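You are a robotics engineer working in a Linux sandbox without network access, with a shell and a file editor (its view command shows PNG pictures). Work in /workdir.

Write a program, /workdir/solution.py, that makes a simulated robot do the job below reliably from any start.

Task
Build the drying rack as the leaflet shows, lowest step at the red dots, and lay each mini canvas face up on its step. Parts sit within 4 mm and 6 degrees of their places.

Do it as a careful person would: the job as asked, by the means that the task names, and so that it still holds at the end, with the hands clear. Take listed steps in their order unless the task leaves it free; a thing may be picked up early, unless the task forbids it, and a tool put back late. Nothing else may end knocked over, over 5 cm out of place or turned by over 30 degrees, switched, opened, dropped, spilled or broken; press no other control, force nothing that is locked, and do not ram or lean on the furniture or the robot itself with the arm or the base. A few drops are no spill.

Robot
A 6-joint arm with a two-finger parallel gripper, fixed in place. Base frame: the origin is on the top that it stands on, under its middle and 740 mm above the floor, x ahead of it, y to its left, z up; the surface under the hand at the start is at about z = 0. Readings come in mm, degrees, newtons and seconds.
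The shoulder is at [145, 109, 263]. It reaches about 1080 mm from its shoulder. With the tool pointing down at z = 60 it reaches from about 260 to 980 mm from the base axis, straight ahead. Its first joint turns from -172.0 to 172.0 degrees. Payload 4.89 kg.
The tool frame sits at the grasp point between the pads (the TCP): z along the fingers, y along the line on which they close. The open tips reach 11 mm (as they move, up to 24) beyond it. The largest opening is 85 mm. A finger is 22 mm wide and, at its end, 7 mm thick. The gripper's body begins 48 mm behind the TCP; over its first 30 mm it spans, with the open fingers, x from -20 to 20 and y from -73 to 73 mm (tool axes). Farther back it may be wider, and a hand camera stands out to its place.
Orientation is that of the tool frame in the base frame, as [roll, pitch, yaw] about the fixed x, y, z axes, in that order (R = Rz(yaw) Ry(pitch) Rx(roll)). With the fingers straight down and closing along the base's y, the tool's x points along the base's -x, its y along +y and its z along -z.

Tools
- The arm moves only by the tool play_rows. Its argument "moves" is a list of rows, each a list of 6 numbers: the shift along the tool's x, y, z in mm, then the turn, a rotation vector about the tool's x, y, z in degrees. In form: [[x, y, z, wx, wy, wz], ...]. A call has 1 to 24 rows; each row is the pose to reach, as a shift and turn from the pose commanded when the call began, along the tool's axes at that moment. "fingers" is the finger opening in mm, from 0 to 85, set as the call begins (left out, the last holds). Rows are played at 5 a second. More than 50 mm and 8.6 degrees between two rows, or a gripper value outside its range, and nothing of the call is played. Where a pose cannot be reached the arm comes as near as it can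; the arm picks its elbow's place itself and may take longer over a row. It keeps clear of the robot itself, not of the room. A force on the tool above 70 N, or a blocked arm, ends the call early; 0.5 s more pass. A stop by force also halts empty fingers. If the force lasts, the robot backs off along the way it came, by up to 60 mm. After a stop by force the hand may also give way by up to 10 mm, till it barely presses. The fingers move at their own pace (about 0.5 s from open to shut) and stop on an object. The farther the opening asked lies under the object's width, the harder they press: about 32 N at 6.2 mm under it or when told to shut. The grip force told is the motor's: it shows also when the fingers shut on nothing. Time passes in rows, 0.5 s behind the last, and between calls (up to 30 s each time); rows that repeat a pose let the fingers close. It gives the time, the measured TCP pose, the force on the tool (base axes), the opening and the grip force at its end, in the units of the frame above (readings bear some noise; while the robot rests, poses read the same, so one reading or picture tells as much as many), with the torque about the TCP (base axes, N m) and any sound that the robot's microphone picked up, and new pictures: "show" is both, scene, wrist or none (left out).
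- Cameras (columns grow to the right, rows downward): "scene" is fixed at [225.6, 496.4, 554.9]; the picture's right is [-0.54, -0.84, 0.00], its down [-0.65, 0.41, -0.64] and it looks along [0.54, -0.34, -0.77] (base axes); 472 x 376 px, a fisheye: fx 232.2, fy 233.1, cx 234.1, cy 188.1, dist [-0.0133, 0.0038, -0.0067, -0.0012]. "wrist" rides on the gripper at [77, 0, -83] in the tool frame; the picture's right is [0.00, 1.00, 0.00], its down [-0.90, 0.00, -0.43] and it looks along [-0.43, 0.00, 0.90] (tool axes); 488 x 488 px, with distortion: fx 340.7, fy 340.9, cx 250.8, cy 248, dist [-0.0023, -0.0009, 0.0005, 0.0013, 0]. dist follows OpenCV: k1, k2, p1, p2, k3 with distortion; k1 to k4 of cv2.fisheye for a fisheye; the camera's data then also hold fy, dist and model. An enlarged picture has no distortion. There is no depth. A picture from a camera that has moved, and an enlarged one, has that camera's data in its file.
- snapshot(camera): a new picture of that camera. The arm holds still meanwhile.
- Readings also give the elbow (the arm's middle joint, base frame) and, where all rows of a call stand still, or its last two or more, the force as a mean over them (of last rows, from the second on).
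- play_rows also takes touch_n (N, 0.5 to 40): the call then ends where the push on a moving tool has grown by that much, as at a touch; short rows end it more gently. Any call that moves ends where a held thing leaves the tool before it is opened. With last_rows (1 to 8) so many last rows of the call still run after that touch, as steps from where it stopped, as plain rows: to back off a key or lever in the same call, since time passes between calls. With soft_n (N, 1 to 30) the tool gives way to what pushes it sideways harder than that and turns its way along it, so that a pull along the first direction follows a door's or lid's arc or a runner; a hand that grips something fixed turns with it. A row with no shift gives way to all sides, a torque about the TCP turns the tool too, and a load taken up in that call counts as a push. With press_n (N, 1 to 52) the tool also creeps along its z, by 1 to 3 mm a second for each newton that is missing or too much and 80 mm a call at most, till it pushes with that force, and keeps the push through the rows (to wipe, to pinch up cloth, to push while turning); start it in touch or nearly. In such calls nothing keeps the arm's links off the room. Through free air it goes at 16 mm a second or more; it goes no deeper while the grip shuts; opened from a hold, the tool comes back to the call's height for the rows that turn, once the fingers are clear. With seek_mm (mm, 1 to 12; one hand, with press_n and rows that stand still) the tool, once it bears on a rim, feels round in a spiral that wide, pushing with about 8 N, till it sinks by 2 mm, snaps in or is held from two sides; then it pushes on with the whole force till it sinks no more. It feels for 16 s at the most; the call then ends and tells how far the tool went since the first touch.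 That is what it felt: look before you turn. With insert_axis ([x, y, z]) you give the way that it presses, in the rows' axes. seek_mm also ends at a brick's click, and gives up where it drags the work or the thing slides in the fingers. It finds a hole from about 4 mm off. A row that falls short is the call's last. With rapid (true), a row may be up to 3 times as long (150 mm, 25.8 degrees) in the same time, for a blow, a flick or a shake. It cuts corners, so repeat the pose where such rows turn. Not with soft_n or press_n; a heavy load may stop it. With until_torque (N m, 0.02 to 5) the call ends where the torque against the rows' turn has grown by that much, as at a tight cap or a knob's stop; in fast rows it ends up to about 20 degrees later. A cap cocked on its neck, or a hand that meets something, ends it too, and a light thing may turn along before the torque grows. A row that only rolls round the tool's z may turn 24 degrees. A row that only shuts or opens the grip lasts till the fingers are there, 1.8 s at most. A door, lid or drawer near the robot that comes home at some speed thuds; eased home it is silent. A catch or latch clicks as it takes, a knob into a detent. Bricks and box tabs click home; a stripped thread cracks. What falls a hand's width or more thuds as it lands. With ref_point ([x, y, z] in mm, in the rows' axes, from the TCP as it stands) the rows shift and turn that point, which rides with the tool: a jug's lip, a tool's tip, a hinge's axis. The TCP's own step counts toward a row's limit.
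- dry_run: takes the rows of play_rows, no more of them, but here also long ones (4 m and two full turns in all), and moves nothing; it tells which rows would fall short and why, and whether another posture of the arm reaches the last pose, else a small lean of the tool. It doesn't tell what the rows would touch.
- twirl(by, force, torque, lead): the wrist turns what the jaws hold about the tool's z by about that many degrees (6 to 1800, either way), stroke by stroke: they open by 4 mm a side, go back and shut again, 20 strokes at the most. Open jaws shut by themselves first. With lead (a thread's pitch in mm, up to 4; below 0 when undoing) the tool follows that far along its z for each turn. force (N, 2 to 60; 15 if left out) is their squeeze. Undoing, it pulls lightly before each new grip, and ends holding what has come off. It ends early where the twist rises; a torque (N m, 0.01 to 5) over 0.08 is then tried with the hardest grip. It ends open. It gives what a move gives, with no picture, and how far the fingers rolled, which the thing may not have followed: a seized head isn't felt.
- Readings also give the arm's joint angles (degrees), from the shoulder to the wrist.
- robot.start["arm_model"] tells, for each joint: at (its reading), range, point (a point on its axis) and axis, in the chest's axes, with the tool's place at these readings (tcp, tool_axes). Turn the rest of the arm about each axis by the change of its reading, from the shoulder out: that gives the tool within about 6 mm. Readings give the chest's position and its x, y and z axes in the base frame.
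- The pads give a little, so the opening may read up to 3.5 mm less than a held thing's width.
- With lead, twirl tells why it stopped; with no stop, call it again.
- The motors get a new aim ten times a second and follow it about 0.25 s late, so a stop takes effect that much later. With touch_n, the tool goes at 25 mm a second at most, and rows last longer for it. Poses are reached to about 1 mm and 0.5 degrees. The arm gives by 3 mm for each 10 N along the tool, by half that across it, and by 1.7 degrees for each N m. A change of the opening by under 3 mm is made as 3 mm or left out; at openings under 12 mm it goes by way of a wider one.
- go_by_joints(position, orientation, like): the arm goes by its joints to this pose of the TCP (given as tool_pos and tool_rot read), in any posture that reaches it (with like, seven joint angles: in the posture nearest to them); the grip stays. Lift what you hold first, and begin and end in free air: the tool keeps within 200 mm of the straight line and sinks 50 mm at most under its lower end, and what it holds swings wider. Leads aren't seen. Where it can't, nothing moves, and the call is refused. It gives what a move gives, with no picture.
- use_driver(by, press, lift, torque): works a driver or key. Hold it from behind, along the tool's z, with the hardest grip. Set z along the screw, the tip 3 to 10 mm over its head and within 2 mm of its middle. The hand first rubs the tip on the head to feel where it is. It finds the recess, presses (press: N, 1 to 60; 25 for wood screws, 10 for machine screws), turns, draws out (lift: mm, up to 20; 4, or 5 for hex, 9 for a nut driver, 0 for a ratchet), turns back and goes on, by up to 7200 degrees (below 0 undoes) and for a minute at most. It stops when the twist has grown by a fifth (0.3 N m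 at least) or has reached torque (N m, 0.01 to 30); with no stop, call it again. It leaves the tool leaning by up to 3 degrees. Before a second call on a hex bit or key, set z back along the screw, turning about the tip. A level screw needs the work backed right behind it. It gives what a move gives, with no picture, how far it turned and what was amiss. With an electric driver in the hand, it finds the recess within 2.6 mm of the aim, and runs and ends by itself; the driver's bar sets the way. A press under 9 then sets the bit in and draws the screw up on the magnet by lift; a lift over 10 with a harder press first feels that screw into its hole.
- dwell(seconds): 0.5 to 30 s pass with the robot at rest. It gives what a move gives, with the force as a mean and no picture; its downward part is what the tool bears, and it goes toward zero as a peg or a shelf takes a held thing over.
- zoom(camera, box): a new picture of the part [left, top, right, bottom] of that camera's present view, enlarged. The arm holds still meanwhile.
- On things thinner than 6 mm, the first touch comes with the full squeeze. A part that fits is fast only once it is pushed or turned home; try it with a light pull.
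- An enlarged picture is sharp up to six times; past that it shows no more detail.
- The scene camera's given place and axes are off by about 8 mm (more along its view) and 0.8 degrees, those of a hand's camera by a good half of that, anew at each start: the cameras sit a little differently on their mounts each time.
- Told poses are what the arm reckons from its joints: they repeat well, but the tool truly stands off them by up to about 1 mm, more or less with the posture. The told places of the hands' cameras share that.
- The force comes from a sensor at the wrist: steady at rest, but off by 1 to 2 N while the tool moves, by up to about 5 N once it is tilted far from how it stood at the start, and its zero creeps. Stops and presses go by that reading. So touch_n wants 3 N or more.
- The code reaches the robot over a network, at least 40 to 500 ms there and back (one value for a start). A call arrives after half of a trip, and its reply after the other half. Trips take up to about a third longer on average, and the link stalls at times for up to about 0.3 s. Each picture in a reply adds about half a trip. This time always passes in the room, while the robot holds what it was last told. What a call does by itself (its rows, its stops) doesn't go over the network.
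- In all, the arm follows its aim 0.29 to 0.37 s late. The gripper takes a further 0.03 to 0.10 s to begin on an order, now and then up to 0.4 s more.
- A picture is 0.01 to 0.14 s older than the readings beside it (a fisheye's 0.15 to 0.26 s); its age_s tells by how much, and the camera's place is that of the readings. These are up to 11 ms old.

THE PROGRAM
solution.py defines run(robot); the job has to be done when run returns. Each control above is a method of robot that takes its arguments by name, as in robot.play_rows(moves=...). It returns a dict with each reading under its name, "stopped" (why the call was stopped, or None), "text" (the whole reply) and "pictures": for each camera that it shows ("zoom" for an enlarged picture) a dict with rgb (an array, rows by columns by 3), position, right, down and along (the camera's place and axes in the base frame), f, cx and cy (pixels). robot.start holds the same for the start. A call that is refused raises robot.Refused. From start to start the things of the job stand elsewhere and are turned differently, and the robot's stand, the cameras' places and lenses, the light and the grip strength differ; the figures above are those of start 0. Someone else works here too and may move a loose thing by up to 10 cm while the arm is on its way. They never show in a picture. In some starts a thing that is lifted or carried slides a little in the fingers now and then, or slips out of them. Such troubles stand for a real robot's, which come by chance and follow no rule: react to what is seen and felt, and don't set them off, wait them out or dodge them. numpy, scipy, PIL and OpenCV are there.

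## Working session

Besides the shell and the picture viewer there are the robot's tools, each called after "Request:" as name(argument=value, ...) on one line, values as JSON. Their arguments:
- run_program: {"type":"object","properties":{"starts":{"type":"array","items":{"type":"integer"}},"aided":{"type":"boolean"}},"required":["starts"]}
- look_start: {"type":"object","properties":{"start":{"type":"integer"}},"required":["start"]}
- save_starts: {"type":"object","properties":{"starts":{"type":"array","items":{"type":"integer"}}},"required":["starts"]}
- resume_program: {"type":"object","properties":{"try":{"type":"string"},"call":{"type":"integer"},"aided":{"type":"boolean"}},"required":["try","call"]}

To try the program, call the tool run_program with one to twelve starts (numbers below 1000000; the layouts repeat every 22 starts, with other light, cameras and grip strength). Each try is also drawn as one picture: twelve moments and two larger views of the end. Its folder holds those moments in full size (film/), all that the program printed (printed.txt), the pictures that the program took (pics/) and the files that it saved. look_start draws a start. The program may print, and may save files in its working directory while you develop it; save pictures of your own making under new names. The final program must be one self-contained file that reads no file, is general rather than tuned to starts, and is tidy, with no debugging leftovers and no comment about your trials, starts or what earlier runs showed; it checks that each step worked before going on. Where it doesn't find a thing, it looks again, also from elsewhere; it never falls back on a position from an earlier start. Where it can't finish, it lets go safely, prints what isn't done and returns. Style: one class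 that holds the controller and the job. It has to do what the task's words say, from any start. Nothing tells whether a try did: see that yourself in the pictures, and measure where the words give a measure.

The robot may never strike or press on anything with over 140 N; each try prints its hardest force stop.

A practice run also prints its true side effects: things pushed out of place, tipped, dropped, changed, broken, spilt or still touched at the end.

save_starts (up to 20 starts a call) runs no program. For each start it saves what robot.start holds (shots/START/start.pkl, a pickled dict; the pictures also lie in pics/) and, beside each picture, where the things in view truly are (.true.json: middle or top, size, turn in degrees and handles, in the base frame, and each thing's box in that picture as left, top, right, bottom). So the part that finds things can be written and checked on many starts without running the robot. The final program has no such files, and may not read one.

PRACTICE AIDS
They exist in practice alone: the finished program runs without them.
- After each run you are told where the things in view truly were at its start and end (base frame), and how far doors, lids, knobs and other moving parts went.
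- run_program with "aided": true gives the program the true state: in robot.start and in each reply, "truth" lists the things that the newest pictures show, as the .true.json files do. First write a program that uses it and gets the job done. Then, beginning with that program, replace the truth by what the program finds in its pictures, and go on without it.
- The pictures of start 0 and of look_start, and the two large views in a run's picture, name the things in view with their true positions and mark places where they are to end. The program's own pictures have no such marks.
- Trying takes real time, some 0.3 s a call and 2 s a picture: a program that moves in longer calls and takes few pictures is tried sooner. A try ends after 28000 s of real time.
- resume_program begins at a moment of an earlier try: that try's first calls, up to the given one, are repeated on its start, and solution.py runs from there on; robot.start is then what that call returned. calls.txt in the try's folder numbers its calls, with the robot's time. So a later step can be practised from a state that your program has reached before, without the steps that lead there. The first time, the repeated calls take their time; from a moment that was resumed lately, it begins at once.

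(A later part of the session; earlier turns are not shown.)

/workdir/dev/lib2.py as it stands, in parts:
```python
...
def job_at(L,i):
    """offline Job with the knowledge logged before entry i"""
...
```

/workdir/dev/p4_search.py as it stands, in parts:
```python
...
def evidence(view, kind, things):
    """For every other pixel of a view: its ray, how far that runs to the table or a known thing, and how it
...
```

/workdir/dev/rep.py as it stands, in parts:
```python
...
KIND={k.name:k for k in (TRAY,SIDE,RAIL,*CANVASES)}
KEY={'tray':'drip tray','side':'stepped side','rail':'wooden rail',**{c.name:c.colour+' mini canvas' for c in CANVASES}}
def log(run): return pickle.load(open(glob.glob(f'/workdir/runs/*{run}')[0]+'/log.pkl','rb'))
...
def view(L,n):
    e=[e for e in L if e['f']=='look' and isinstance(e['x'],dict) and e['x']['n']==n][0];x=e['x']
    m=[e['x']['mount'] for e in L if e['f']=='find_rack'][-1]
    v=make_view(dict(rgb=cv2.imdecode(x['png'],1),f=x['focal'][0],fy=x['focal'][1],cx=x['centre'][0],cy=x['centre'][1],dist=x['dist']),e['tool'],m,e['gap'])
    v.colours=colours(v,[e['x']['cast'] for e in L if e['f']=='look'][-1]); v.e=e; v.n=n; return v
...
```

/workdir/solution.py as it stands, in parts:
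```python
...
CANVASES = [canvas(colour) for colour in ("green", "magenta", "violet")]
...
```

```bash
cd /workdir && sed -n 1,300p dev/p5_job.py
```

```text
# ---------------------------------------------------------------- the controller and the job

ZOOM = [70, 15, 420, 365]
SURVEY = ((-68, 55), (-60, 0), (-20, 0), (20, 0), (60, 0), (72, -45))
BASE_VIEWS = ((0, 400, (0, 0), 0), (75, 400, (0, 0), 0), (-75, 400, (0, 0), 0),
              (0, 340, (20, 0), 80), (0, 340, (-20, 0), -80), (0, 340, (0, 20), 0))
TWO_SIDES, ALL_SIDES = ((-12, -10), (12, 10)), ((-30, -10), (0, -40), (30, -10), (0, 30))
VIEW_TURNS = np.array(list(product(range(-40, 41, 10), range(-50, 31, 10), range(-180, 180, 30))))
LINK_RADII = (55, 55, 55, 45, 45, 45)
HAND_MARKS = ((0, 0, 0), (0, 0, -240), (80, 0, -96))
TOLERANCE, MOST_TRIES, LONGEST_SLIDE = 3.2, 10, 46


class Trouble(Exception):
    """Something did not go as planned."""


class NoWay(Trouble):
    """The arm has no clear way to a pose."""


def backed(poses, distance):
    """Tool poses drawn back in the plane of the fingers, as steeply upward as it allows."""
    poses, across = np.array(poses), poses[..., :3, 1]
    poses[..., :3, 3] += distance * unit(UP - across * across[..., 2:])
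    return poses


def misfit(kind, pose, goal):
    """How far two points near a part's ends are from where they should be."""
    ends = [(-60, 0, 0), (60, 0, 0)]
    return min(norm(apply(pose, ends) - apply(goal @ twin, ends), axis=1).max() for _, twin in kind.twins)


class Job:
    """The arm's controller and the job that it does."""

    def __init__(self, robot):
        self.robot, self.readings = robot, {}
        self.note(robot.start)
        self.aim = self.tool
        self.hub = np.add(robot.start["chest position"], robot.start["arm_model"]["point"][0])
        self.mount = inv(self.tool) @ camera_pose(robot.start["pictures"]["wrist"])
        self.cast, self.table, self.bare, self.base = 0.0, None, None, None
        self.walls, self.things, self.shunned = [], [], []
        self.held, self.hint = None, None
        self.steps = leaflet_steps()
        self.random = np.random.default_rng(0)

    # ------------------------------------------------------------ moving

    def note(self, reply):
        self.readings.update(reply)
        self.tool = shift(*self.readings["tool_pos"])
        self.tool[:3, :3] = Rotation.from_euler("xyz", self.readings["tool_rot"], degrees=True).as_matrix()
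        self.gap = float(np.clip(self.readings["finger_gap"], 0, 85))

    def play(self, poses, **options):
        """Moves through the poses and tells whether nothing stopped the arm."""
        start, stopped = self.aim, None
        for first in range(0, len(poses), 24):
            part = np.array(poses[first:first + 24])
            self.note(self.robot.play_rows(moves=untwist(inv(self.aim) @ part).tolist(), **options))
            self.aim, stopped = part[-1], self.readings["stopped"]
            if stopped:
                break
        if not stopped and apart(self.aim, self.tool)[0] > 1.5:
            self.note(self.robot.play_rows(moves=[[0] * 6] * 2))
        if stopped or apart(self.aim, self.tool)[0] > 1.5 or apart(self.aim, start)[0] > 100:
            self.aim = self.tool
        if self.held and self.gap < self.held.gaps[1] - 4.5:
            lost, self.held = self.held, None
            self.hint = (self.tool @ lost.grip)[:3, 3]
            raise Trouble(f"the {lost.kind.name} slipped out")
        return not stopped

    def move(self, goal, step=34.0):
        if not self.play(line(self.aim, goal, step)):
            raise Trouble(self.readings["stopped"])

    def feel(self, goal, force=5):
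        """Moves slowly until something is touched and tells how far is left to go."""
        untouched = self.play(line(self.aim, goal, 1.6), touch_n=force)
        left = apart(self.tool, goal)[0]
        if untouched and left > 3:
            self.shunned.append(shift(z=40) @ goal)
        return left

    def fingers(self, opening):
        self.play([self.aim] * 3, fingers=opening)

    def room(self, poses, gaps=None, skip=None):
        """For tool poses, the margins to the robot itself and to everything around it."""
        load = apply(self.held.grip, self.held.kind.edges(500 * UP).mean(1)[::2]) if self.held else np.zeros((0, 3))
        own, links = posture(poses, self.hub, load)
        centres, radii = hand_spheres(*(gaps or (self.gap, self.gap)))
        points = np.concatenate([apply(poses, np.vstack([centres, load])), links], -2)
        free = points[..., 2]
        for corner, inward in self.walls:
            free = np.minimum(free, (points[..., :2] - corner) @ inward)
        for thing in self.things:
            if thing is not skip:
                local = apply(inv(thing.pose), points)
                free = np.min([free, *(to_box(local, box) for box in thing.kind.bulk)], 0)
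        return np.array([own, (free - np.r_[radii, np.zeros(len(load)), LINK_RADII]).min(-1)])

    def shun(self, poses):
        """An extra cost for tool poses like those to which no way was found."""
        marks = apply(poses, HAND_MARKS)
        return sum(200 * np.exp(-(norm(marks - apply(pose, HAND_MARKS), axis=-1).max(-1) / 60) ** 2) for pose in self.shunned)

    def routes(self, goal):
        """Ways out, up, round and down to a pose, the short ones first."""
        ends = np.array([self.aim, goal])
        places = np.array([about_hub(end, self.hub) for end in ends])
        heights = {tuple(np.maximum(places[:, 2], height)) for height in (110, 150, 190, 230, 270, 320, 380, 450, 520)}
        outward = [(*out, 0) for out in product((0, 70, 150, -80, -170), repeat=2)]
        outward += [(out, last, out) for out, last in product((70, 150), (0, 70))]
        for height, out, long_way in sorted(product(heights, outward, (False, True)),
                                            key=lambda way: sum(way[0]) + np.abs(way[1]).sum() + 250 * way[2]):
            aside = moved_to(ends[0], places[0] + [0, out[2], 0], self.hub)
            up, over = moved_to(ends, np.c_[places[:, 0], places[:, 1] + out[:2], height], self.hub)
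            legs = (line(ends[0], aside), line(aside, up), sweep(up, over, self.hub, long_way), line(over, goal))
            yield np.concatenate([leg for leg in legs if max(apart(leg[0], leg[-1])) > 1e-3] + [[goal]])

    def reachable(self, path):
        rows = untwist(inv(self.aim) @ path[np.linspace(0, len(path) - 1, min(len(path), 24)).round().astype(int)])
        for before, turned in zip(rows[:, 3:], rows[1:, 3:]):
            if norm(turned - before) > 180:
                turned -= 360 * unit(turned)
        try:
            return "would fall short" not in self.robot.dry_run(moves=rows.tolist())["text"]
        except self.robot.Refused:
            return False

    def clear_routes(self, goal):
        """The ways to a pose that keep well clear of everything, and after them those that nearly do."""
        ends = np.array([self.aim, goal])
        at_ends = self.room(ends)
        wanted = np.array([[15], [35 if self.held else 25]])

        def shortfall(path, most=wanted):
            away = norm(path[:, :3, 3] - ends[:, None, :3, 3], axis=-1)
            needed = np.minimum((at_ends[..., None] - 2 + [[[0.05]], [[0.15]]] * away).min(1), most)
            return (np.maximum(needed - self.room(path), 0) * [[2], [1]]).sum(0)

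        tight = []
        for path in self.routes(goal):
            lack = norm(shortfall(path))
            if lack:
                tight.append((lack, path))
            else:
                yield path
        for rank, (_, path) in enumerate(sorted(tight, key=itemgetter(0))[:12]):
            path = bent(path, shortfall, self.random) if rank < 3 else path
            if not shortfall(path, wanted / 4).any():
                yield path

    def travel(self, goal):
        path = next((path for path in islice(self.clear_routes(goal), 16) if self.reachable(path)), None)
        if path is None:
            self.shunned.append(goal)
            raise NoWay("there is no clear way")
        if not self.play(path):
            raise Trouble(self.readings["stopped"])

    # ------------------------------------------------------------ looking

    def look(self, zoom=False):
        reply = self.robot.zoom(camera="wrist", box=ZOOM) if zoom else self.robot.snapshot(camera="wrist")
        self.note(reply)
        view = make_view(reply["pictures"]["zoom" if zoom else "wrist"], self.tool, self.mount, self.gap)
        view.colours = colours(view, self.cast)
        return view

    def look_at(self, target, distance, tilt=(0, 0), spin=0):
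        """An enlarged view of a point, tilted and spun about as asked."""
        azimuth = about_hub(shift(*target), self.hub)[0]
        zeros = np.zeros((len(VIEW_TURNS), 5))
        cameras = (shift(*target) @ turn("z", azimuth) @ twist(np.c_[zeros[:, :3], VIEW_TURNS[:, :2], zeros[:, 0]])
                   @ twist(np.c_[zeros, VIEW_TURNS[:, 2]]) @ DOWN @ turn("z", 90) @ shift(z=-distance) @ turn("x", -10))
        poses = cameras @ inv(self.mount)
        costs = norm(VIEW_TURNS[:, :2] - tilt, axis=1) + abs((VIEW_TURNS[:, 2] - spin + 180) % 360 - 180) / 4
        costs += 3 * np.maximum([[25], [45]] - self.room(poses), 0).sum(0)
        for _ in range(5):
            with suppress(NoWay):
                self.travel(poses[np.argmin(costs + self.shun(poses))])
                return self.look(zoom=True)
        raise NoWay("the place cannot be looked at")

    def look_round(self, target, distance, tilts=TWO_SIDES):
        return [self.look_at(target, distance, tilt) for tilt in tilts]

    def survey(self, offset=0):
        """Views of the whole table from high up."""
        views = []
        for azimuth, spin in SURVEY[::1 if about_hub(self.aim, self.hub)[0] < 0 else -1]:
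            for nearer in (0, 6, 12):
                with suppress(NoWay):
                    self.travel(shift(*self.hub[:2]) @ turn("z", azimuth + offset - nearer * np.sign(azimuth))
                                @ shift(360, 0, 600) @ turn("y", 3) @ DOWN @ turn("z", spin))
                    views.append(self.look())
                    break
        if not views:
            raise NoWay("the table cannot be looked over")
        return views

    def solids(self, skip=None):
        return [(thing.pose, box) for thing in self.things if thing is not skip for box in thing.kind.boxes]

    def find_rack(self, views):
        """Finds the table, the leaflet and the base, and measures the camera's place on the hand by the base."""
        self.cast = colour_cast(views)
        for view in views:
            view.colours = colours(view, self.cast)
        self.table, self.bare = table_top(views)
        self.walls = [(a, unit(b - a)[::-1] * [-1, 1]) for a, b in zip(self.table, np.roll(self.table, -1, 0))
                      if norm(b - a) > 300 and to_segment(self.hub[:2], a, b) > 300]
        self.things = [SimpleNamespace(kind=STAND, pose=np.eye(4))]
        bases = [pose for pose, score in search(views, BASE.marks, 0, self.table, self.solids(), 1, 2) if score > 0.9]
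        if not bases:
            raise Trouble("the base is not to be seen")
        base = SimpleNamespace(kind=BASE, pose=bases[0])
        self.things.append(base)
        for foot, _ in search(views, LEAFLET.marks, 0, self.table, self.solids(), 1, 3):
            sheet, _ = fit(views, LEAFLET, foot @ LEAFLET_SHEET, (25, 25, 0, 0, 0, 5), frame=foot)
            self.things.append(SimpleNamespace(kind=LEAFLET, pose=sheet))
        close = [self.look_at(apply(base.pose, [(0, aside, BASE_TOP)])[0], distance, tilt, spin)
                 for aside, distance, tilt, spin in BASE_VIEWS]
        rim = apply(base.pose, BASE.edges(UP).mean(1))
        far = [view for view in views if sample(view.free, project(view, rim)).mean() > 0.7]
        mount, pose, quality = calibrate(close + far, self.mount, base.pose)
        dots = [share(close, "red", apply(pose @ turn("z", spin), BASE.marks[-1][2])) for spin in (0, 180)]
        if quality < 0.5 or abs(dots[0] - dots[1]) < 0.2:
            raise Trouble("the base or its red dots cannot be made out")
        self.mount, self.base = mount, base
        base.pose = pose @ turn("z", 180 * np.argmax(dots))
        for view in views:
            view.camera = view.tool @ mount

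    def loose(self, kind):
        """The known parts of a kind that are not in their places."""
        return [thing for thing in self.things
                if thing.kind is kind and not any(step.thing is thing for step in self.steps)]

    def missing(self, kind):
        return sum(step.kind is kind and not step.thing for step in self.steps) - len(self.loose(kind))

    def forget(self, thing):
        self.things = [other for other in self.things if other is not thing]

    def mislay(self, thing):
        """Forgets a part, but for the place where to look for it first."""
        self.forget(thing)
        self.hint = thing.pose[:3, 3]

    def candidates(self, views, kind, count):
        found = [one for height in kind.heights for one in search(views, kind.marks, height, self.table, self.solids(), count)]
        return sorted(found, key=lambda one: -one[1])

    def level_fits(self, views, kind, centre):
        """Poses and qualities of the parts of a kind that may stand near a point as they usually do."""
        return [fit(views, kind, guess, (12, 8, 0, 0, 0, 4), self.solids())
                for guess, score in self.candidates(views, kind, self.missing(kind) + 2)
                if score > 0.45 and norm(guess[:2, 3] - centre[:2]) < 130]

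    def adopt(self, views, kind, fits):
        """Notes as many of the good fits as parts of the kind are missing."""
        for pose, quality in sorted(fits, key=itemgetter(1), reverse=True):
            known = [apart(thing.pose, pose)[0] for thing in self.things if thing.kind is kind]
            if quality > 0.4 and self.missing(kind) > 0 and min(known, default=99) > 15:
                self.things.append(SimpleNamespace(kind=kind, pose=self.right_way(views, kind, pose)))

    def inspect(self, kind, centre):
        views = self.look_round([*centre[:2], kind.boxes[0][5] + kind.heights[0]], 340)
        self.adopt(views, kind, self.level_fits(views, kind, centre))

    def recover(self, kind, far_views):
        """Finds a missing part, however it lies, from views that show it from afar."""
        count = self.missing(kind)
        for rough in hunt([evidence(view, kind, self.things) for view in far_views], kind, self.table, 120)[:3]:
            centre = apply(rough, skin(kind)[0]).mean(0)
            views = self.look_round(centre, 350, ALL_SIDES)
            clues = [evidence(view, kind, self.things) for view in views]
            fits = [free_fit(views, kind, guess, self.solids()) for guess in hunt(clues, kind, self.table, 12)[:4]]
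            fits += [(pose, quality + 0.06) for pose, quality in self.level_fits(views, kind, centre)]
            fits = [(self.right_way(views, kind, pose), quality) for pose, quality in fits]
            self.adopt(views, kind, sorted((one for one in fits if plausible(clues, kind, one[0])), key=itemgetter(1))[-1:])
            if self.missing(kind) < count:
                return

    def right_way(self, views, kind, pose):
        """Of the poses in which a part has the same outline, the one that its colours speak for."""
        def likeness(one):
            solids = [(one, box) for box in kind.boxes] + self.solids()
            return sum(weight * share(views, colour, apply(one, points), solids, 0.15) for weight, colour, points in kind.tells)

        return max(((likeness(pose @ flip) - cost, pose @ flip) for cost, flip in kind.flips), key=itemgetter(0))[1]
```

```bash
cd /workdir && sed -n 300,600p dev/p5_job.py
```

```text
        return max(((likeness(pose @ flip) - cost, pose @ flip) for cost, flip in kind.flips), key=itemgetter(0))[1]

    def find(self, kind, views):
        """Inspects the likeliest places in the survey's views until no part of the kind is missing."""
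        places = [pose[:3, 3] for pose, _ in self.candidates(views, kind, self.missing(kind) + 2)]
        for _ in range(3):
            if self.missing(kind) <= 0 or not places:
                return
            group = [place for place in places[:len(kind.heights) * self.missing(kind)] if norm(place - places[0]) < 200]
            centre = np.mean(group, 0) if len(group) > 2 else places[0]
            self.inspect(kind, centre)
            places = [place for place in places if norm(place - centre) > 100]

    def nearest_loose(self, kind):
        """A part of the kind to take next; a missing one is sought where it was last seen, and then everywhere."""
        hint, self.hint = self.hint, None
        if self.missing(kind) > 0 and hint is not None:
            self.recover(kind, self.look_round([*hint[:2], 40], 450))
        if not self.loose(kind):
            views = self.survey(self.random.uniform(-6, 6))
            self.recover(kind, views)
            self.find(kind, views)
        if not self.loose(kind):
            raise Trouble(f"no {kind.name} is to be seen")
        return min(self.loose(kind), key=lambda thing: apart(thing.pose, self.base.pose)[0])

    def check_base(self, views):
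        """Follows the base if it has been moved."""
        base, solids = self.base, self.solids(self.base)
        pose, quality = fit(views, BASE, base.pose, (4, 4, 0, 0, 0, 1.5), solids)
        if quality < 0.4:
            pose, quality = max((fit(views, BASE, base.pose @ shift(x, y), (30, 30, 0, 0, 0, 15), solids)
                                 for x, y in product((0, -60, 60), repeat=2)), key=itemgetter(1))
        if quality > 0.45 and misfit(TRAY, pose, base.pose) > 1.2:
            base.pose = pose

    def review(self, steps):
        """Checks that the parts of these steps are in their places, and reopens the steps where they are not."""
        views = self.look_round(apply(self.base.pose, [(0, 0, 90)])[0], 340)
        self.check_base(views)
        for step in steps:
            thing, goal = step.thing, self.base.pose @ step.place
            self.forget(thing)
            usual = np.minimum(thing.kind.play, (2, 2, 0.7, 0.5, 0.4, 1))
            pose, quality = refit(views, thing.kind, goal, usual, thing.kind.play, self.solids())
            if quality > 0.33:
                thing.pose = self.right_way(views, thing.kind, pose)
                self.things.append(thing)
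            else:
                self.hint = goal[:3, 3]
            if quality <= 0.33 or misfit(thing.kind, thing.pose, goal) > TOLERANCE:
                step.thing = None

    # ------------------------------------------------------------ handling

    def grip_costs(self, thing, poses, taking=False):
        """For poses of a part, how awkward each of its grips is there; infinite where one cannot be used."""
        kind = thing.kind
        tools = np.array(poses)[:, None] @ np.array([grip.take if taking else grip.hold for grip in kind.grips])
        costs = np.full(tools.shape[:2], np.inf)
        for gaps in {grip.gaps for grip in kind.grips}:
            usable = [grip.gaps == gaps for grip in kind.grips] & (tools[..., 2, 2] < -0.3) & (abs(tools[..., 2, 1]) < 0.8)
            usable[usable] = (self.room(tools[usable], gaps, thing) > [[1], [-0.5]]).all(0)
            way = np.array([backed(tools[usable], distance) for distance in (0, kind.hover, kind.hover + 30)]
                           + [shift(z=kind.lift + height) @ tools[usable] for height in (0, 80)])
            own, free = self.room(way, gaps, thing)
            awkward = (3 * np.maximum(18 - own[:-1].min(0), 0) + 6 * np.maximum(5 - free[:-1].min(0), 0)
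                       + 2 * np.clip(20 - free[-1], 0, 30) + self.shun(way[2]))
            costs[usable] = np.where((own[:-1].min(0) > 1) & (free[:-1].min(0) > -0.5), awkward, np.inf)
        return costs

    def plan(self, thing, goal, chance):
        """The best grip for taking a part towards a goal, the pose to leave it in, and whether that is the goal;
        where no grip serves at both ends, the part is set down on the table on its way, once or twice."""
        kind = thing.kind
        plain = np.array([grip.cost for grip in kind.grips]) + chance * self.random.random(len(kind.grips))
        here = self.grip_costs(thing, [thing.pose], taking=True)[0]
        poses = [goal @ twin for _, twin in kind.twins]
        onward = plain + self.grip_costs(thing, poses) + [[cost] for cost, _ in kind.twins]
        for stops in range(3):
            if np.isfinite(here + onward).any():
                pose, grip = np.unravel_index((here + onward).argmin(), onward.shape)
                return kind.grips[grip], poses[pose], stops == 0
            if stops == 0:
                poses, effort = self.free_spots(thing)
                between = self.grip_costs(thing, poses)
            onward = plain + between + (effort + (between + onward.min(0)).min(1))[:, None]
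        self.mislay(thing)
        raise Trouble(f"the {kind.name} cannot be gripped")

    def free_spots(self, thing):
        """Poses on the bare table, within easy reach, in which a part can be set down, and their costs."""
        places = np.array([shift(*self.hub[:2]) @ turn("z", azimuth) @ shift(radius)
                           for azimuth, radius in product(range(-90, 91, 4), range(340, 701, 20))])
        points = places[:, :3, 3]
        free = sample(self.bare, (points[:, 1::-1] - CORNER[::-1]) / CELL)
        for other in self.things:
            if other is not thing:
                free = np.min([free, *(to_box(apply(inv(other.pose), points), box) for box in other.kind.bulk)], 0)
        costs = norm(points - thing.pose[:3, 3], axis=1) / 30 + np.maximum(150 - free, 0)
        poses, efforts = [], []
        for _ in range(3):
            best = costs.argmin()
            for spin, (k, rest) in product(range(0, 360, 30), enumerate(thing.kind.rests)):
                poses.append(places[best] @ turn("z", spin) @ rest)
                ends = apply(poses[-1], thing.kind.edges(500 * UP).mean(1))
                margin = sample(self.bare, (ends[:, 1::-1] - CORNER[::-1]) / CELL).min()
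                efforts.append(costs[best] + 10 * max(25 - margin, 0) + 60 * (k > 0))
            costs[norm(points - points[best], axis=1) < 90] = np.inf
        return poses, np.array(efforts)

    def feel_grip(self, swing=0.5):
        """Looks how the held part sits between the fingers, in which it may well have swung by so many degrees."""
        held = self.held
        pose, _ = refit([self.look()], held.kind, self.tool @ held.grip,
                        (1.5, 0.3, 1.2, 0.2, swing, 0.4), (10, 0.5, 26, 0.3, 12, 0.5), frame=self.tool)
        held.grip = inv(self.tool) @ pose

    def pick(self, thing, grip):
        """Takes a part, once a look from just above shows that it is still there."""
        kind, (opening, width) = thing.kind, grip.gaps
        self.fingers(opening)
        self.travel(backed(thing.pose @ grip.take, kind.hover + 30))
        self.move(backed(thing.pose @ grip.take, kind.hover), 8)
        pose, quality = fit([self.look()], kind, thing.pose, (2.7, 2.7, 0, 0, 0, 1.5), self.solids(thing),
                            frame=shift(*thing.pose[:3, 3]))
        if quality > 0.35:
            thing.pose = pose
            self.move(backed(pose @ grip.take, kind.hover), 8)
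        if quality > 0.35 and self.feel(pose @ grip.take) < 1.5:
            self.fingers(width - 7)
            if abs(self.gap + 1.5 - width) < 3:
                self.forget(thing)
                self.held = SimpleNamespace(kind=kind, grip=inv(grip.hold), gaps=grip.gaps,
                                            origin=pose @ grip.take @ inv(grip.hold))
                self.move(shift(z=kind.lift) @ self.aim, 6)
                return
            self.fingers(opening)
        self.move(backed(self.aim, kind.hover + 30), 10)
        self.mislay(thing)
        raise Trouble(f"the {kind.name} is not where it was")

    def seat(self, goal):
        """Lowers the held part until it bears, shifting it a little where it catches; tells whether it got down."""
        kind = self.held.kind
        for x, y in ((0, 0), (0, 0), (1.3, 0), (-1.3, 0), (0, 1.2), (0, -1.2)):
            tool = goal @ shift(x, y) @ inv(self.held.grip)
            self.move(shift(z=kind.entry) @ tool, 8)
            self.feel(shift(z=-4) @ tool)
            if self.tool[2, 3] < tool[2, 3] + kind.drop:
                return True
            self.move(shift(z=kind.lift) @ tool, 8)
            self.feel_grip(4)
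        return False

    def release(self):
        """Opens the fingers, draws the hand back and notes where the part was left."""
        held, self.held = self.held, None
        thing = SimpleNamespace(kind=held.kind, pose=self.tool @ held.grip)
        self.things.append(thing)
        self.fingers(held.gaps[0])
        self.move(backed(self.aim, held.kind.hover + 25), 10)
        return thing

    def carry(self, thing, grip, goal):
        """Takes a part to a goal; one that slides far on being lifted is put back for a new grip."""
        kind = thing.kind
        self.pick(thing, grip)
        self.feel_grip()
        if apart(inv(self.held.grip), grip.hold)[0] > kind.slack and self.seat(self.held.origin):
            self.release()
            raise Trouble(f"the {kind.name} slid in the fingers")
        self.travel(shift(z=kind.lift) @ goal @ inv(self.held.grip))
        self.feel_grip()
        if not self.seat(goal):
            raise Trouble(f"the {kind.name} does not go down")
        return self.release()

    def let_go(self):
        """Puts a held part back where it came from or, failing that, down on what is under it."""
        try:
            if self.held:
                self.travel(shift(z=self.held.kind.lift) @ self.held.origin @ inv(self.held.grip))
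                self.feel_grip()
        except Trouble as trouble:
            print("Putting back:", trouble)
        try:
            if self.held:
                self.feel(shift(z=-self.aim[2, 3]) @ self.aim)
                self.release()
        except Trouble as trouble:
            print("Letting go:", trouble)

    # ------------------------------------------------------------ the job

    def exposed(self):
        """The steps that are done and whose parts nothing lies on."""
        return [step for step in self.steps if step.thing and not any(self.steps[k].thing for k in step.covers)]

    def next_step(self):
        """The first open step that is still worth a try and needs no step that is open."""
        blocked = set()
        for k, step in enumerate(self.steps):
            if not step.thing:
                if k not in blocked and step.tries < MOST_TRIES:
                    return step
                blocked.update(step.covers)
        return None

    def do(self, step):
        thing = self.nearest_loose(step.kind)
        grip, goal, final = self.plan(thing, self.base.pose @ step.place, 8 * step.tries)
        thing = self.carry(thing, grip, goal)
        if final:
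            step.thing = thing
            self.review([step])
        else:
            self.mislay(thing)

    def slide_needed(self):
        """How far the base has to slide back for the rack to be clear of the robot's own stand."""
        corners = np.vstack([apply(step.place, step.kind.edges(500 * UP).reshape(-1, 3)) for step in self.steps])
        for distance in range(LONGEST_SLIDE):
            if to_box(apply(self.base.pose @ shift(distance), corners), PLATE[:4] + (0, 300)).min() > 2:
                return distance
        return LONGEST_SLIDE

    def slide_base(self, distance):
        """Pushes the base straight back with shut fingers at the inside of its rear rim."""
        tools = np.array([self.base.pose @ shift(88, 0, 31.5) @ turn("z", spin) @ DOWN @ shift(z=-tip_reach(0))
                          for spin in (90, -90)])
        tool = tools[np.argmax(np.minimum(self.room(shift(z=40) @ tools), 60).sum(0) - self.shun(tools))]
        back = self.base.pose[:3, 0]
        self.fingers(0)
        self.travel(shift(z=40) @ tool)
        self.move(shift(z=12) @ tool, 8)
        if self.feel(tool) < 1.5:
            self.feel(shift(*back * (distance + 13)) @ tool, 30)
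            self.base.pose = self.base.pose @ shift(max(back @ (self.tool - tool)[:3, 3] - 10, 0))
            self.move(shift(*back * -6) @ self.aim, 3)
        self.move(shift(z=50) @ self.aim, 10)
        self.review([])

    def prepare(self):
        """Finds the base and the parts, from other places if the first look is not enough."""
        self.move(shift(z=max(380 - self.aim[2, 3], 0)) @ self.aim)
        for offset in (0, 6, -6):
            try:
                views = self.survey(offset)
                self.find_rack(views)
                break
            except Trouble as trouble:
                print("Looking round:", trouble)
        else:
            raise Trouble("the base is not to be found")
        for kind in (SIDE, RAIL, TRAY, *CANVASES):
            with suppress(Trouble):
                self.find(kind, views)

    def make_room(self):
        start = self.base.pose
        for _ in range(3):
            distance = self.slide_needed()
            if distance:
                with suppress(Trouble):
                    self.slide_base(min(distance + 2, max(LONGEST_SLIDE - apart(start, self.base.pose)[0], 0)))

    def build(self):
        while step := self.next_step():
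            effort = 1
            try:
                self.do(step)
                if not self.next_step() or self.next_step().kind is CANVASES[0] and step.kind is RAIL:
                    self.review(self.exposed())
            except Trouble as trouble:
                print(f"Taking up the {step.kind.name} again: {trouble}")
                effort = 0.4 if isinstance(trouble, NoWay) else 1
                self.let_go()
            step.tries += effort

    def run(self):
        try:
            self.prepare()
            self.make_room()
            self.build()
        except (Trouble, self.robot.Refused) as trouble:
            print("Giving up:", trouble)
            self.let_go()
        undone = [step.kind.name for step in self.steps if not step.thing]
        print("Not in place: " + ", ".join(undone) if undone else "The rack is built and the canvases lie on it.")


def run(robot):
    Job(robot).run()
```

```bash
cd /workdir && cat dev/hooks.py dev/mk.py dev/ed.py dev/lib2.py dev/build.sh /tmp/a.py
```

```text
# ---- practice hooks (not part of the final file)
import pickle, time, traceback
LOG = []
def _truth(job):
    return [(t['name'], t['centre'], t['yaw'], t['tilt'], t['foot_top_z']) for t in job.readings.get('truth') or []]
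def _wrap(name, show):
    inner = getattr(Job, name)
    def outer(self, *a, **k):
        t0 = time.process_time(); r = err = None
        try:
            r = inner(self, *a, **k); return r
        except Exception as e:
            err = repr(e); raise
        finally:
            try: extra = show(self, a, k, r)
            except Exception as e: extra = repr(e)
            LOG.append(dict(f=name, t=self.readings['time'], cpu=time.process_time() - t0, tool=self.tool.copy(), gap=self.gap, force=self.readings['ft_force'], stopped=self.readings['stopped'], err=err, x=extra, truth=_truth(self), calls=CALLS[0]))
    setattr(Job, name, outer)
CALLS = [0]; LAST = [0]; NV = [0]
def _view(s, a, k, r):
    r.n = NV[0]; NV[0] += 1
    return dict(n=r.n, png=cv2.imencode('.png', r.rgb.astype(np.uint8))[1], focal=r.focal, centre=r.centre, dist=r.dist, mount=s.mount, cast=s.cast)
_things = lambda s: [(getattr(t.kind, 'name', 'base' if t.kind is BASE else 'stand' if t.kind is STAND else 'leaflet'), t.pose.copy(), any(p.thing is t for p in s.steps)) for t in s.things]
_wrap('look', _view)
_wrap('play', lambda s, a, k, r: dict(n=len(a[0]), opt=k, goal=np.array(a[0][-1])))
_wrap('reachable', lambda s, a, k, r: r or dict(text=LAST[0]['text'][:260], goal=a[0][-1]))
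_wrap('travel', lambda s, a, k, r: None)
_wrap('find_rack', lambda s, a, k, r: dict(rack=s.base and s.base.pose, mount=s.mount, table=s.table, bare=s.bare.astype(np.uint8), things=_things(s)))
_wrap('inspect', lambda s, a, k, r: dict(kind=a[0].name, things=_things(s)))
_wrap('recover', lambda s, a, k, r: dict(kind=a[0].name, things=_things(s)))
_wrap('slide_base', lambda s, a, k, r: dict(d=a[0], rack=s.base.pose))
_wrap('review', lambda s, a, k, r: dict(things=_things(s)))
_wrap('plan', lambda s, a, k, r: dict(kind=a[0].kind.name, pose=a[0].pose, r=r and (r[0].take, r[1], r[2], r[0].gaps)))
_wrap('pick', lambda s, a, k, r: dict(kind=a[0].kind.name))
_wrap('feel_grip', lambda s, a, k, r: dict(kind=s.held.kind.name, grip=s.held.grip.copy()))
_wrap('seat', lambda s, a, k, r: dict(kind=s.held.kind.name, ok=r, left=(s.tool @ s.held.grip - a[0])[:3, 3]))
_wrap('release', lambda s, a, k, r: dict(kind=r.kind.name, pose=r.pose))
_wrap('do', lambda s, a, k, r: dict(kind=a[0].kind.name, ok=bool(a[0].thing), things=_things(s), hint=s.hint))
_fit = fit
def fit(views, shape, guess, spread, solids=(), frame=None):
    r = _fit(views, shape, guess, spread, solids, frame)
    LOG.append(dict(f='fit', kind=getattr(shape, 'name', 'other'), views=[v.n for v in views], guess=guess, spread=spread, solids=list(solids), frame=frame, pose=r[0], q=r[1]))
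    return r
_search = search
def search(views, marks, height, *a, **k):
    r = _search(views, marks, height, *a, **k)
    LOG.append(dict(f='search', views=[v.n for v in views], colour=marks[0][1], height=height, r=r)); return r
_hunt = hunt
def hunt(views, kind, *a):
    r = _hunt(views, kind, *a); LOG.append(dict(f='hunt', kind=kind.name, views=[v.view.n for v in views], r=r[:4])); return r
STATE = None; DROPS = []; SCRIPT = None
_travel = Job.travel
def _dropping(self, goal):
    """DROPS: [kind word, nth carry to skip, share of the way, offset] -> opens the fingers there"""
    d = next((d for d in DROPS if self.held and d[0] in self.held.kind.name), None)
    if not d: return _travel(self, goal)
    DROPS.remove(d)
    if d[1] is None: return _travel(self, goal)
    path = next(p for p in self.clear_routes(goal) if self.reachable(p))
    self.play(path[:max(1, int(round(d[1] * len(path))))])
    if len(d) > 2:
        c = shift(*(self.tool @ self.held.grip)[:3, 3]); self.move(c @ twist(d[2]) @ inv(c) @ self.aim)
    self.robot.play_rows(moves=[[0] * 6] * 3, fingers=min(85, self.held.gaps[1] + 25)); self.fingers(0)
Job.travel = _dropping
def _resume(robot):
    import base64, zlib
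    st = pickle.loads(zlib.decompress(base64.b64decode(STATE))); CALLS[0] = st['calls']
    j = Job.__new__(Job); j.robot, j.readings = robot, dict(st['readings']); j.note(robot.start); j.aim = j.tool
    j.hub = np.array([60., 0, 263]); j.steps = leaflet_steps(); j.random = np.random.default_rng(0); j.held = None; j.shunned = []
    for k in ('mount', 'cast', 'table', 'walls', 'hint'): setattr(j, k, st[k])
    j.bare = st['bare'].astype(np.float32)
    kinds = dict({k.name: k for k in (TRAY, SIDE, RAIL, *CANVASES)}, base=BASE, leaflet=LEAFLET, stand=STAND)
    j.things = [SimpleNamespace(kind=kinds[n], pose=p) for n, p, _ in st['things']]
    j.base = [t for t in j.things if t.kind is BASE][0]
    for t, (n, p, placed) in zip(j.things, st['things']):
        if placed: min((s for s in j.steps if s.kind is t.kind), key=lambda s: apart(j.base.pose @ s.place, p)[0]).thing = t
    LOG.append(dict(f='find_rack', t=0, cpu=0, calls=0, err=None, tool=j.tool, gap=j.gap, truth=[], x=dict(rack=j.base.pose, mount=j.mount, table=j.table, bare=st['bare'], things=_things(j))))
    if SCRIPT: SCRIPT(j)
    else:
        j.prepare = lambda: None
        if j.steps[0].thing: j.make_room = lambda: None
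        j.run()
class _Count:
    def __init__(s, robot): s._r = robot
    def __getattr__(s, n):
        v = getattr(s._r, n)
        if n in ('start', 'Refused'): return v
        def call(**k):
            CALLS[0] += 1; LAST[0] = v(**k); return LAST[0]
        return call
def run(robot):
    try:
        if STATE: _resume(_Count(robot))
        else: Job(_Count(robot)).run()
    except Exception: print(traceback.format_exc()[-900:])
    finally: pickle.dump(LOG, open('log.pkl', 'wb'))
"""mk.py RUN|- IDX 'extra code' : builds solution.py with hooks; with RUN, embeds the state after log entry IDX and prints the call"""
import subprocess,base64,zlib
exec(open('/workdir/dev/lib2.py').read())
subprocess.run('/workdir/dev/build.sh',check=True); out=open('/workdir/solution.py','a')
if sys.argv[1]!='-':
    L=log(sys.argv[1]); i=int(sys.argv[2]); j=job_at(L,i+1); e=L[i]
    name=lambda k:getattr(k,'name','base' if k is BASE else 'stand' if k is STAND else 'leaflet')
    st=dict(calls=e['calls'],mount=j.mount,cast=j.cast,table=j.table,walls=j.walls,bare=j.bare.astype(np.uint8),hint=e['x'].get('hint'),readings=dict(stopped=None,tool_pos=list(e['tool'][:3,3]),tool_rot=list(Rotation.from_matrix(e['tool'][:3,:3]).as_euler('xyz',True)),finger_gap=e['gap'],ft_force=[0,0,0],time=e['t']),
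        things=[(name(t.kind),t.pose,any(s.thing is t for s in j.steps)) for t in j.things])
    out.write('STATE = %r\n'%base64.b64encode(zlib.compress(pickle.dumps(st)))); print('resume at call',e['calls'],e['f'],e['x'].get('kind'))
if len(sys.argv)>3: out.write(sys.argv[3]+'\n')
import re
class F:
    def __init__(s,n): s.p='/workdir/dev/'+n+'.py'; s.s=open(s.p).read()
    def __enter__(s): return s
    def __exit__(s,t,*a):
        if t is None: open(s.p,'w').write(s.s)
    def rep(s,a,b):
        assert s.s.count(a)==1,(s.s.count(a),a); s.s=s.s.replace(a,b)
    def func(s,name,new):
        a=s.s.index(f'    def {name}('); m=re.search(r'\n\n(    def |    # ---|\ndef )',s.s[a:])
        s.s=s.s[:a]+new.strip('\n')+s.s[a+m.start():]
    def top(s,name,new):
        a=s.s.index(f'\ndef {name}(')+1; m=re.search(r'\n\n\n',s.s[a:]+'\n\n')
        s.s=s.s[:a]+new.strip('\n')+s.s[a+m.start():]
exec(open('/workdir/dev/rep.py').read().split("if __name__")[0])
def crop(v,items,centre,half,k=4):
    im=draw(v,items,k); c=(project(v,np.array([centre]))[0]*k).astype(int); h=half*k
    im=cv2.copyMakeBorder(im,h,h,h,h,0); return im[c[1]:c[1]+2*h,c[0]:c[0]+2*h]
KINDS=dict(KIND,base=BASE)
def job_at(L,i):
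    """offline Job with the knowledge logged before entry i"""
    j=Job.__new__(Job); j.hub=np.array([60.,0,263]); j.steps=leaflet_steps(); j.random=np.random.default_rng(0); j.held=None; j.hint=None; j.shunned=[]
    r=[e['x'] for e in L if e['f']=='find_rack'][-1]; j.table=r['table']; j.mount=r['mount']
    j.bare=(r['bare'] if 'bare' in r else table_top([view(L,n) for n in range(6)])[1]).astype(np.float32)
    j.walls=[(a, unit(b - a)[::-1] * [-1, 1]) for a, b in zip(j.table, np.roll(j.table, -1, 0)) if norm(b - a) > 300 and to_segment(j.hub[:2], a, b) > 300]
    th=[e['x']['things'] for e in L[:i] if e['f'] in('review','inspect','find_rack','do','recover') and isinstance(e['x'],dict) and 'things' in e['x']][-1]
    j.things=[SimpleNamespace(kind=KINDS.get(n) or (STAND if np.allclose(p,np.eye(4)) else LEAFLET),pose=p) for n,p,_ in th]
    j.base=[t for t in j.things if t.kind is BASE][0]
    e=[e for e in L[:i+1] if 'tool' in e][-1]; j.aim=j.tool=e['tool']; j.gap=e['gap']; j.cast=[e['x']['cast'] for e in L if e['f']=='look'][-1]
    for t,(n,p,placed) in zip(j.things,th):
        if placed: min((s for s in j.steps if s.kind is t.kind),key=lambda s:apart(j.base.pose@s.place,p)[0]).thing=t
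    return j
#!/bin/sh
# build.sh [final]
cd /workdir/dev
cat p1_geom.py p2_parts.py p3_vision.py p4_search.py p5_job.py > ../solution.py
[ "$1" = final ] || cat hooks.py >> ../solution.py
cd .. && python3 -c "import solution" && rm -rf __pycache__ && wc -l solution.py
exec(open('/workdir/dev/lib2.py').read())
import time
L=log('023_start17'); j=job_at(L,200); j.things=[t for t in j.things if t.kind is not CANVASES[2]]; K=CANVASES[2]
print([(i,e['views']) for i,e in enumerate(L) if e['f']=='hunt'][6:])
for ns in ((24,25),(30,31,32,33),(35,36),(37,38,39,40),(41,42,43,44,45,46)):
    vs=[view(L,n) for n in ns]; t0=time.time(); cl=[evidence(v,K,j.things) for v in vs]; t1=time.time(); H=hunt(cl,K,j.table,12 if len(ns)==4 else 120)
    print(ns,'%.1f %.1f'%(t1-t0,time.time()-t1))
    for h in H[:3]:
        p,q=free_fit(vs,K,h,j.solids()); p=j.right_way(vs,K,p); c=cover(cl,skin(K),np.array([h,p]))
        print('  ',h[:3,3],h[:3,2],p[:3,3],p[:3,2],'q%.2f'%q,100*c[0]/c[1])
# review check of right_way on old data
n=bad=0
for d in sorted(glob.glob('/workdir/runs/018*')):
    L=log(d.split('/')[-1]); last=[i for i,e in enumerate(L) if e['f']=='review'][-1]; j=job_at(L,last+1)
    vs=[view(L,e['x']['n']) for e in L[:last] if e['f']=='look' and 0]+[view(L,k) for k in L[last-1]['views']]
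    out=[]
    for t in list(j.things):
        if getattr(t.kind,'tells',0) and t.pose[2,3]>50:
            j.forget(t); so=lambda one:[(one,b) for b in t.kind.boxes]+j.solids()
            out.append([round(sum(w*share(vs,c,apply(t.pose@fl,p),so(t.pose@fl),.15) for w,c,p in t.kind.tells)-co,2) for co,fl in t.kind.flips][:3]); j.things.append(t)
    print(d[-7:],np.array(out).ravel()*100,'base q',np.round([e['q']*100 for e in L if e['f']=='fit' and e['kind']=='other' and e['spread'][0]==4][-4:]))
```

```bash
cd /workdir && sed -i "s/c.colour+' mini canvas'/c.shows[0]+' mini canvas'/" dev/rep.py && grep -n "\.colour\b" dev/p*.py dev/hooks.py dev/lib2.py; time python3 /tmp/a.py 2>&1 | tail -40
```

```text
[(212, [24, 25]), (229, [26, 27, 28, 29]), (271, [30, 31, 32, 33]), (317, [35, 36]), (334, [37, 38, 39, 40]), (371, [41, 42]), (388, [43, 44, 45, 46]), (425, [47, 48]), (442, [49, 50, 51, 52])]
(24, 25) 0.3 1.5
   [-213.1 -113.5  190.8] [-0.9  0.  -0.5] [-208.1 -124.7  188.4] [-0.9 -0.1 -0.4] q0.11 [56.2 52.5]
(30, 31, 32, 33) 0.8 2.6
   [-334.2 -132.8  111.9] [-0.9  0.2 -0.2] [-335.4 -128.4  111.2] [-0.9  0.3 -0.2] q0.20 [43.4 42.9]
   [-323.7 -134.6  113.2] [-0.9  0.2 -0.3] [-319.1 -135.7  117.9] [-1.   0.1 -0.2] q0.18 [41.  36.9]
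   [-344.9 -127.1  100.4] [-0.9  0.2 -0.4] [-335.7 -129.5  111.6] [-0.9  0.2 -0.3] q0.16 [43.8 40.6]
(35, 36) 0.3 1.3
   [ 106.3 -461.6   20.4] [-0. -0. -1.] [ 106.7 -465.3   10.8] [-0.  0. -1.] q0.80 [65.1 65.4]
(37, 38, 39, 40) 0.6 2.5
   [ 106.7 -465.2   12.2] [-0.1 -0.  -1. ] [ 106.8 -466.5    9.4] [-0.  0. -1.] q0.72 [59.6 59.5]
(41, 42, 43, 44, 45, 46) 0.9 3.5
   [ 109.4 -463.4   15.2] [-0.3 -0.  -0.9] [ 106.8 -466.1   19.1] [-0.4  0.  -0.9] q0.51 [42.9 36.9]
_start1 [ 81.  -7. -52. 139.  13. -91. 147.  -4. -87.] base q [71. 71. 71. 70.]
start10 [ 84.   6. -60. 145. -11. -82.] base q [69. 69. 67. 58.]
start11 [ 87.   7. -62. 143.   7. -90. 144.  -7. -84.] base q [69. 71. 66. 63.]
start12 [] base q [78. 71.]
start13 [140. -10. -80. 101. -14. -59. 140.  -8. -81.] base q [71. 69. 63. 68.]
start14 [143.  -6. -84. 111. -22. -60. 138. -16. -76.] base q [69. 66. 69. 67.]
start16 [146.  -8. -84. 110. -20. -60. 146.  -5. -86.] base q [65. 67. 56. 61.]
_start2 [ 84.   7. -61. 159.  -3. -93. 145. -15. -80.] base q [59. 57. 57. 61.]
_start4 [142.  -7. -82. 107. -20. -59. 144. -11. -82.] base q [65. 69. 63. 64.]
_start5 [ 78. -14. -47. 146.   7. -92. 146.  -5. -85.] base q [61. 62. 60. 61.]
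_start6 [ 84.  -5. -54. 144.  10. -92. 147.   1. -89.] base q [63. 61. 65. 71.]
_start8 [ 75.  10. -57. 138.  10. -89. 142. -15. -79.] base q [67. 66. 62. 64.]
real	0m30.073s
user	0m38.158s
sys	0m1.137s
```

```bash
cd /workdir && ls runs | tail -8 && python3 dev/mk.py 023_start17 196 && cat runs/023_start17/printed.txt | head -20; sed -n 760,768p runs/023_start17/calls.txt | cut -c1-150
```

```text
018_start5
018_start6
018_start8
019_start12
020_start17
021_start17
022_start17
023_start17
1498 solution.py
resume at call 764 do violet canvas
Taking up the violet canvas again: the violet canvas is not where it was
Taking up the violet canvas again: the violet canvas is not where it was
Taking up the violet canvas again: the violet canvas slid in the fingers
Taking up the violet canvas again: the violet canvas slipped out
Taking up the violet canvas again: the violet canvas is not where it was
Taking up the violet canvas again: the violet canvas cannot be gripped
Taking up the violet canvas again: the violet canvas cannot be gripped
Taking up the violet canvas again: the violet canvas cannot be gripped
Not in place: violet canvas
760 1794.3 s play_rows
761 1796.8 s play_rows
762 1797.1 s snapshot
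763 1803.8 s dry_run
764 1809.0 s play_rows
765 1809.6 s dry_run
766 1809.9 s dry_run
767 1810.2 s dry_run
768 1810.8 s dry_run
```

Request:
resume_program(try="023_start17", call=764, aided=true)

```text
start 17: the program ran to its end; ended at 3370 s after 653 calls; force stops 0; side effects: none; picture: runs/024_start17/film.png
truly, at the start (base frame, mm): drip tray middle [92.0, -297.0, 15.0], turned -137.0 degrees; stepped side middle [434.0, -50.0, 72.0], turned -133.0 degrees; stepped side middle [404.0, -83.0, 72.0], turned -133.0 degrees; wooden rail middle [400.0, 195.0, 14.0], turned -110.0 degrees; wooden rail middle [434.0, 183.0, 14.0], turned -110.0 degrees; wooden rail middle [468.0, 170.0, 14.0], turned -110.0 degrees; wooden rail middle [501.0, 158.0, 14.0], turned -110.0 degrees; wooden rail middle [535.0, 145.0, 14.0], turned -110.0 degrees; wooden rail middle [569.0, 133.0, 14.0], turned -110.0 degrees; green mini canvas middle [35.0, -494.0, 9.0], turned -99.0 degrees; magenta mini canvas middle [140.0, -601.0, 9.0], turned -126.0 degrees; violet mini canvas middle [-167.0, -351.0, 9.0], turned 17.0 degrees; side stand middle [419.0, -67.0, 13.0], turned -133.0 degrees; leaflet middle [395.0, -413.0, 133.0], turned -136.0 degrees; oak base middle [267.0, -172.0, 18.0], turned -135.0 degrees; rail cradle middle [484.0, 164.0, 7.0], turned -20.0 degrees
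truly, at the end (base frame, mm): drip tray middle [293.0, -198.0, 44.0], turned -135.0 degrees; stepped side middle [357.0, -138.0, 77.0], turned -135.0 degrees; stepped side middle [232.0, -262.0, 77.0], turned -135.0 degrees; wooden rail middle [284.0, -189.0, 107.0], turned 45.0 degrees; wooden rail middle [255.0, -160.0, 77.0], turned 45.0 degrees; wooden rail middle [306.0, -211.0, 107.0], turned 45.0 degrees; wooden rail middle [334.0, -239.0, 137.0], turned 45.0 degrees; wooden rail middle [357.0, -262.0, 137.0], turned 45.0 degrees; green mini canvas middle [243.0, -150.0, 91.0], turned -135.0 degrees; magenta mini canvas middle [294.0, -200.0, 121.0], turned -135.0 degrees; violet mini canvas middle [107.0, -467.0, 9.0], turned 88.0 degrees; rail cradle middle [484.0, 164.0, 7.0], turned -20.0 degrees
Taking up the violet canvas again: no violet canvas is to be seen
Taking up the violet canvas again: the violet canvas is not where it was
Taking up the violet canvas again: no violet canvas is to be seen
Taking up the violet canvas again: no violet canvas is to be seen
Taking up the violet canvas again: no violet canvas is to be seen
Taking up the violet canvas again: no violet canvas is to be seen
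Taking up the violet canvas again: no violet canvas is to be seen
Taking up the violet canvas again: no violet canvas is to be seen
Taking up the violet canvas again: no violet canvas is to be seen
Taking up the violet canvas again: no violet canvas is to be seen
Not in place: violet canvas
```

```bash
cd /workdir && python3 dev/rep.py 024_start17 0 330 | cut -c1-260 | head -60
```

```text
0 FIND_RACK t0 call 0 cpu0 
9  hunt [0, 1] [array([-180.3, -106. ,  199.5])]
26  hunt [2, 3, 4, 5] [array([-317.8, -274.3,  153.6]), array([-326.9, -276.1,  150.3]), array([-334.9, -277.8,  145.7]), array([-340. , -280.8,  144.3])]
51  search violet 2 [0.14]
52 RECOVER cpu15  [] truth [([107.0, -467.0, 9.0], 88.0, 180)]
77  hunt [6, 7, 8, 9, 10, 11] [array([137.5, 288.6, 254.1])]
94  hunt [12, 13, 14, 15] [array([ 71. , 401.3, 140. ]), array([ 64.8, 395.7,  27.5]), array([ 84.2, 388.6, 136.7]), array([ 32.7, 366.9,  32.7])]
119  search violet 12 [0.06]
120 RECOVER cpu17  [] truth [([107.0, -467.0, 9.0], 88.0, 180)]
121  search violet 6 [0.13]
130  search violet 16 [0.13]
131 INSPECT t1971 call 829 cpu1 
132 DO t1971 call 829 cpu40 Trouble('no violet canvas is to be seen')
157  hunt [18, 19, 20, 21, 22, 23] [array([104.8, 310.9, 273.4]), array([166.6, 356.4, 199.9])]
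174  hunt [24, 25, 26, 27] [array([439. , 179.9,  44.1]), array([408.5, 197.9,  80.9]), array([394. , 204.1,  94.9]), array([411.1, 189.3,  74.5])]
199  search violet 24 [0.06]
200 RECOVER cpu16  [(array([397.6, 225.4,  95.2]), 'tilt 97 yaw 108')] truth [([107.0, -467.0, 9.0], 88.0, 180)]
201  search violet 18 [0.09, 0.02]
202 PLAN violet canvas True grip [  6.1   0.  -16.7   0.  -26.    0. ] to [ 345.5 -250.8  150.7    0.    -0.1   45. ] cpu0
203  play {'fingers': 61} left [ 0.1 -0.1  0. ] gap 61.1 [0.8, -1.5, -1.5]  
209  fit violet canvas [28] q0.09 moved [-0.3 -2.2 -0.4  0.1 -0.   0. ] [-700.1 265.3 86.2 p77.9 y-159.9]
211 PICK t2100 call 876 cpu11 Trouble('the violet canvas is not where it was')
212 DO t2100 call 876 cpu28 Trouble('the violet canvas is not where it was')
221  hunt [29, 30] [array([224.6, 278.6, 221.5]), array([213. , 245.9, 213.1]), array([221.5, 304.6, 143.5])]
238  hunt [31, 32, 33, 34] [array([129.7, 403.4, 123.7]), array([119.3, 409.9, 102.3]), array([134.3, 407.1, 109.5]), array([130.6, 406.8, 137.5])]
263  search violet 31 [0.04]
268  short would fall short: row 14, 15, 16, 17, 18, 19, 20, 21, 22, 23, 24 (row 14: joint 6 at its end (1 is at the shoulder); short by 32.0 mm and 13.0 degrees; another posture of the arm reaches the last pose)
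271 TRAVEL t2153 call 902 cpu35 NoWay('there is no clear way')
284  hunt [35, 36, 37, 38] [array([152.1, 314.3, 230.8]), array([ 98.7, 367. , 125.4]), array([151.2, 336.3, 230. ]), array([ 99.7, 367.3, 106.5])]
309  search violet 35 [0.03]
326  hunt [39, 40, 41, 42] [array([126.3, 403. , 129.7]), array([131.5, 391.3, 122. ]), array([128.1, 403.5,  88.1]), array([140.7, 393.2, 119.9])]
```

```bash
cd /workdir && cat > /tmp/b.py <<'E'
exec(open('/workdir/dev/lib2.py').read())
L=log('024_start17'); j=job_at(L,60); K=CANVASES[2]
ims=[]
for n in range(6,12):
    v=view(L,n); c=evidence(v,K,j.things)
    ims.append(v.rgb.astype(np.uint8))
for n in range(6,12):
    v=view(L,n); c=evidence(v,K,j.things)
    a=np.dstack([c.layers[...,1],c.layers[...,2],c.layers[...,1]])
    ims.append(cv2.resize(((a+1)*127).clip(0,255).astype(np.uint8),(488,488)))
im=np.vstack([np.hstack(ims[0:3]),np.hstack(ims[6:9]),np.hstack(ims[3:6]),np.hstack(ims[9:12])])
cv2.imwrite('/tmp/b.png',im[...,::-1])
print(j.table)
E
python3 /tmp/b.py
```

```text
[[ 939.  -18.]
 [ 903.   33.]
 [ 393.  543.]
 [ 375.  543.]
 [-441. -279.]
 [-441. -300.]
 [ 111. -852.]
 [ 132. -852.]
 [ 939.  -36.]]
```

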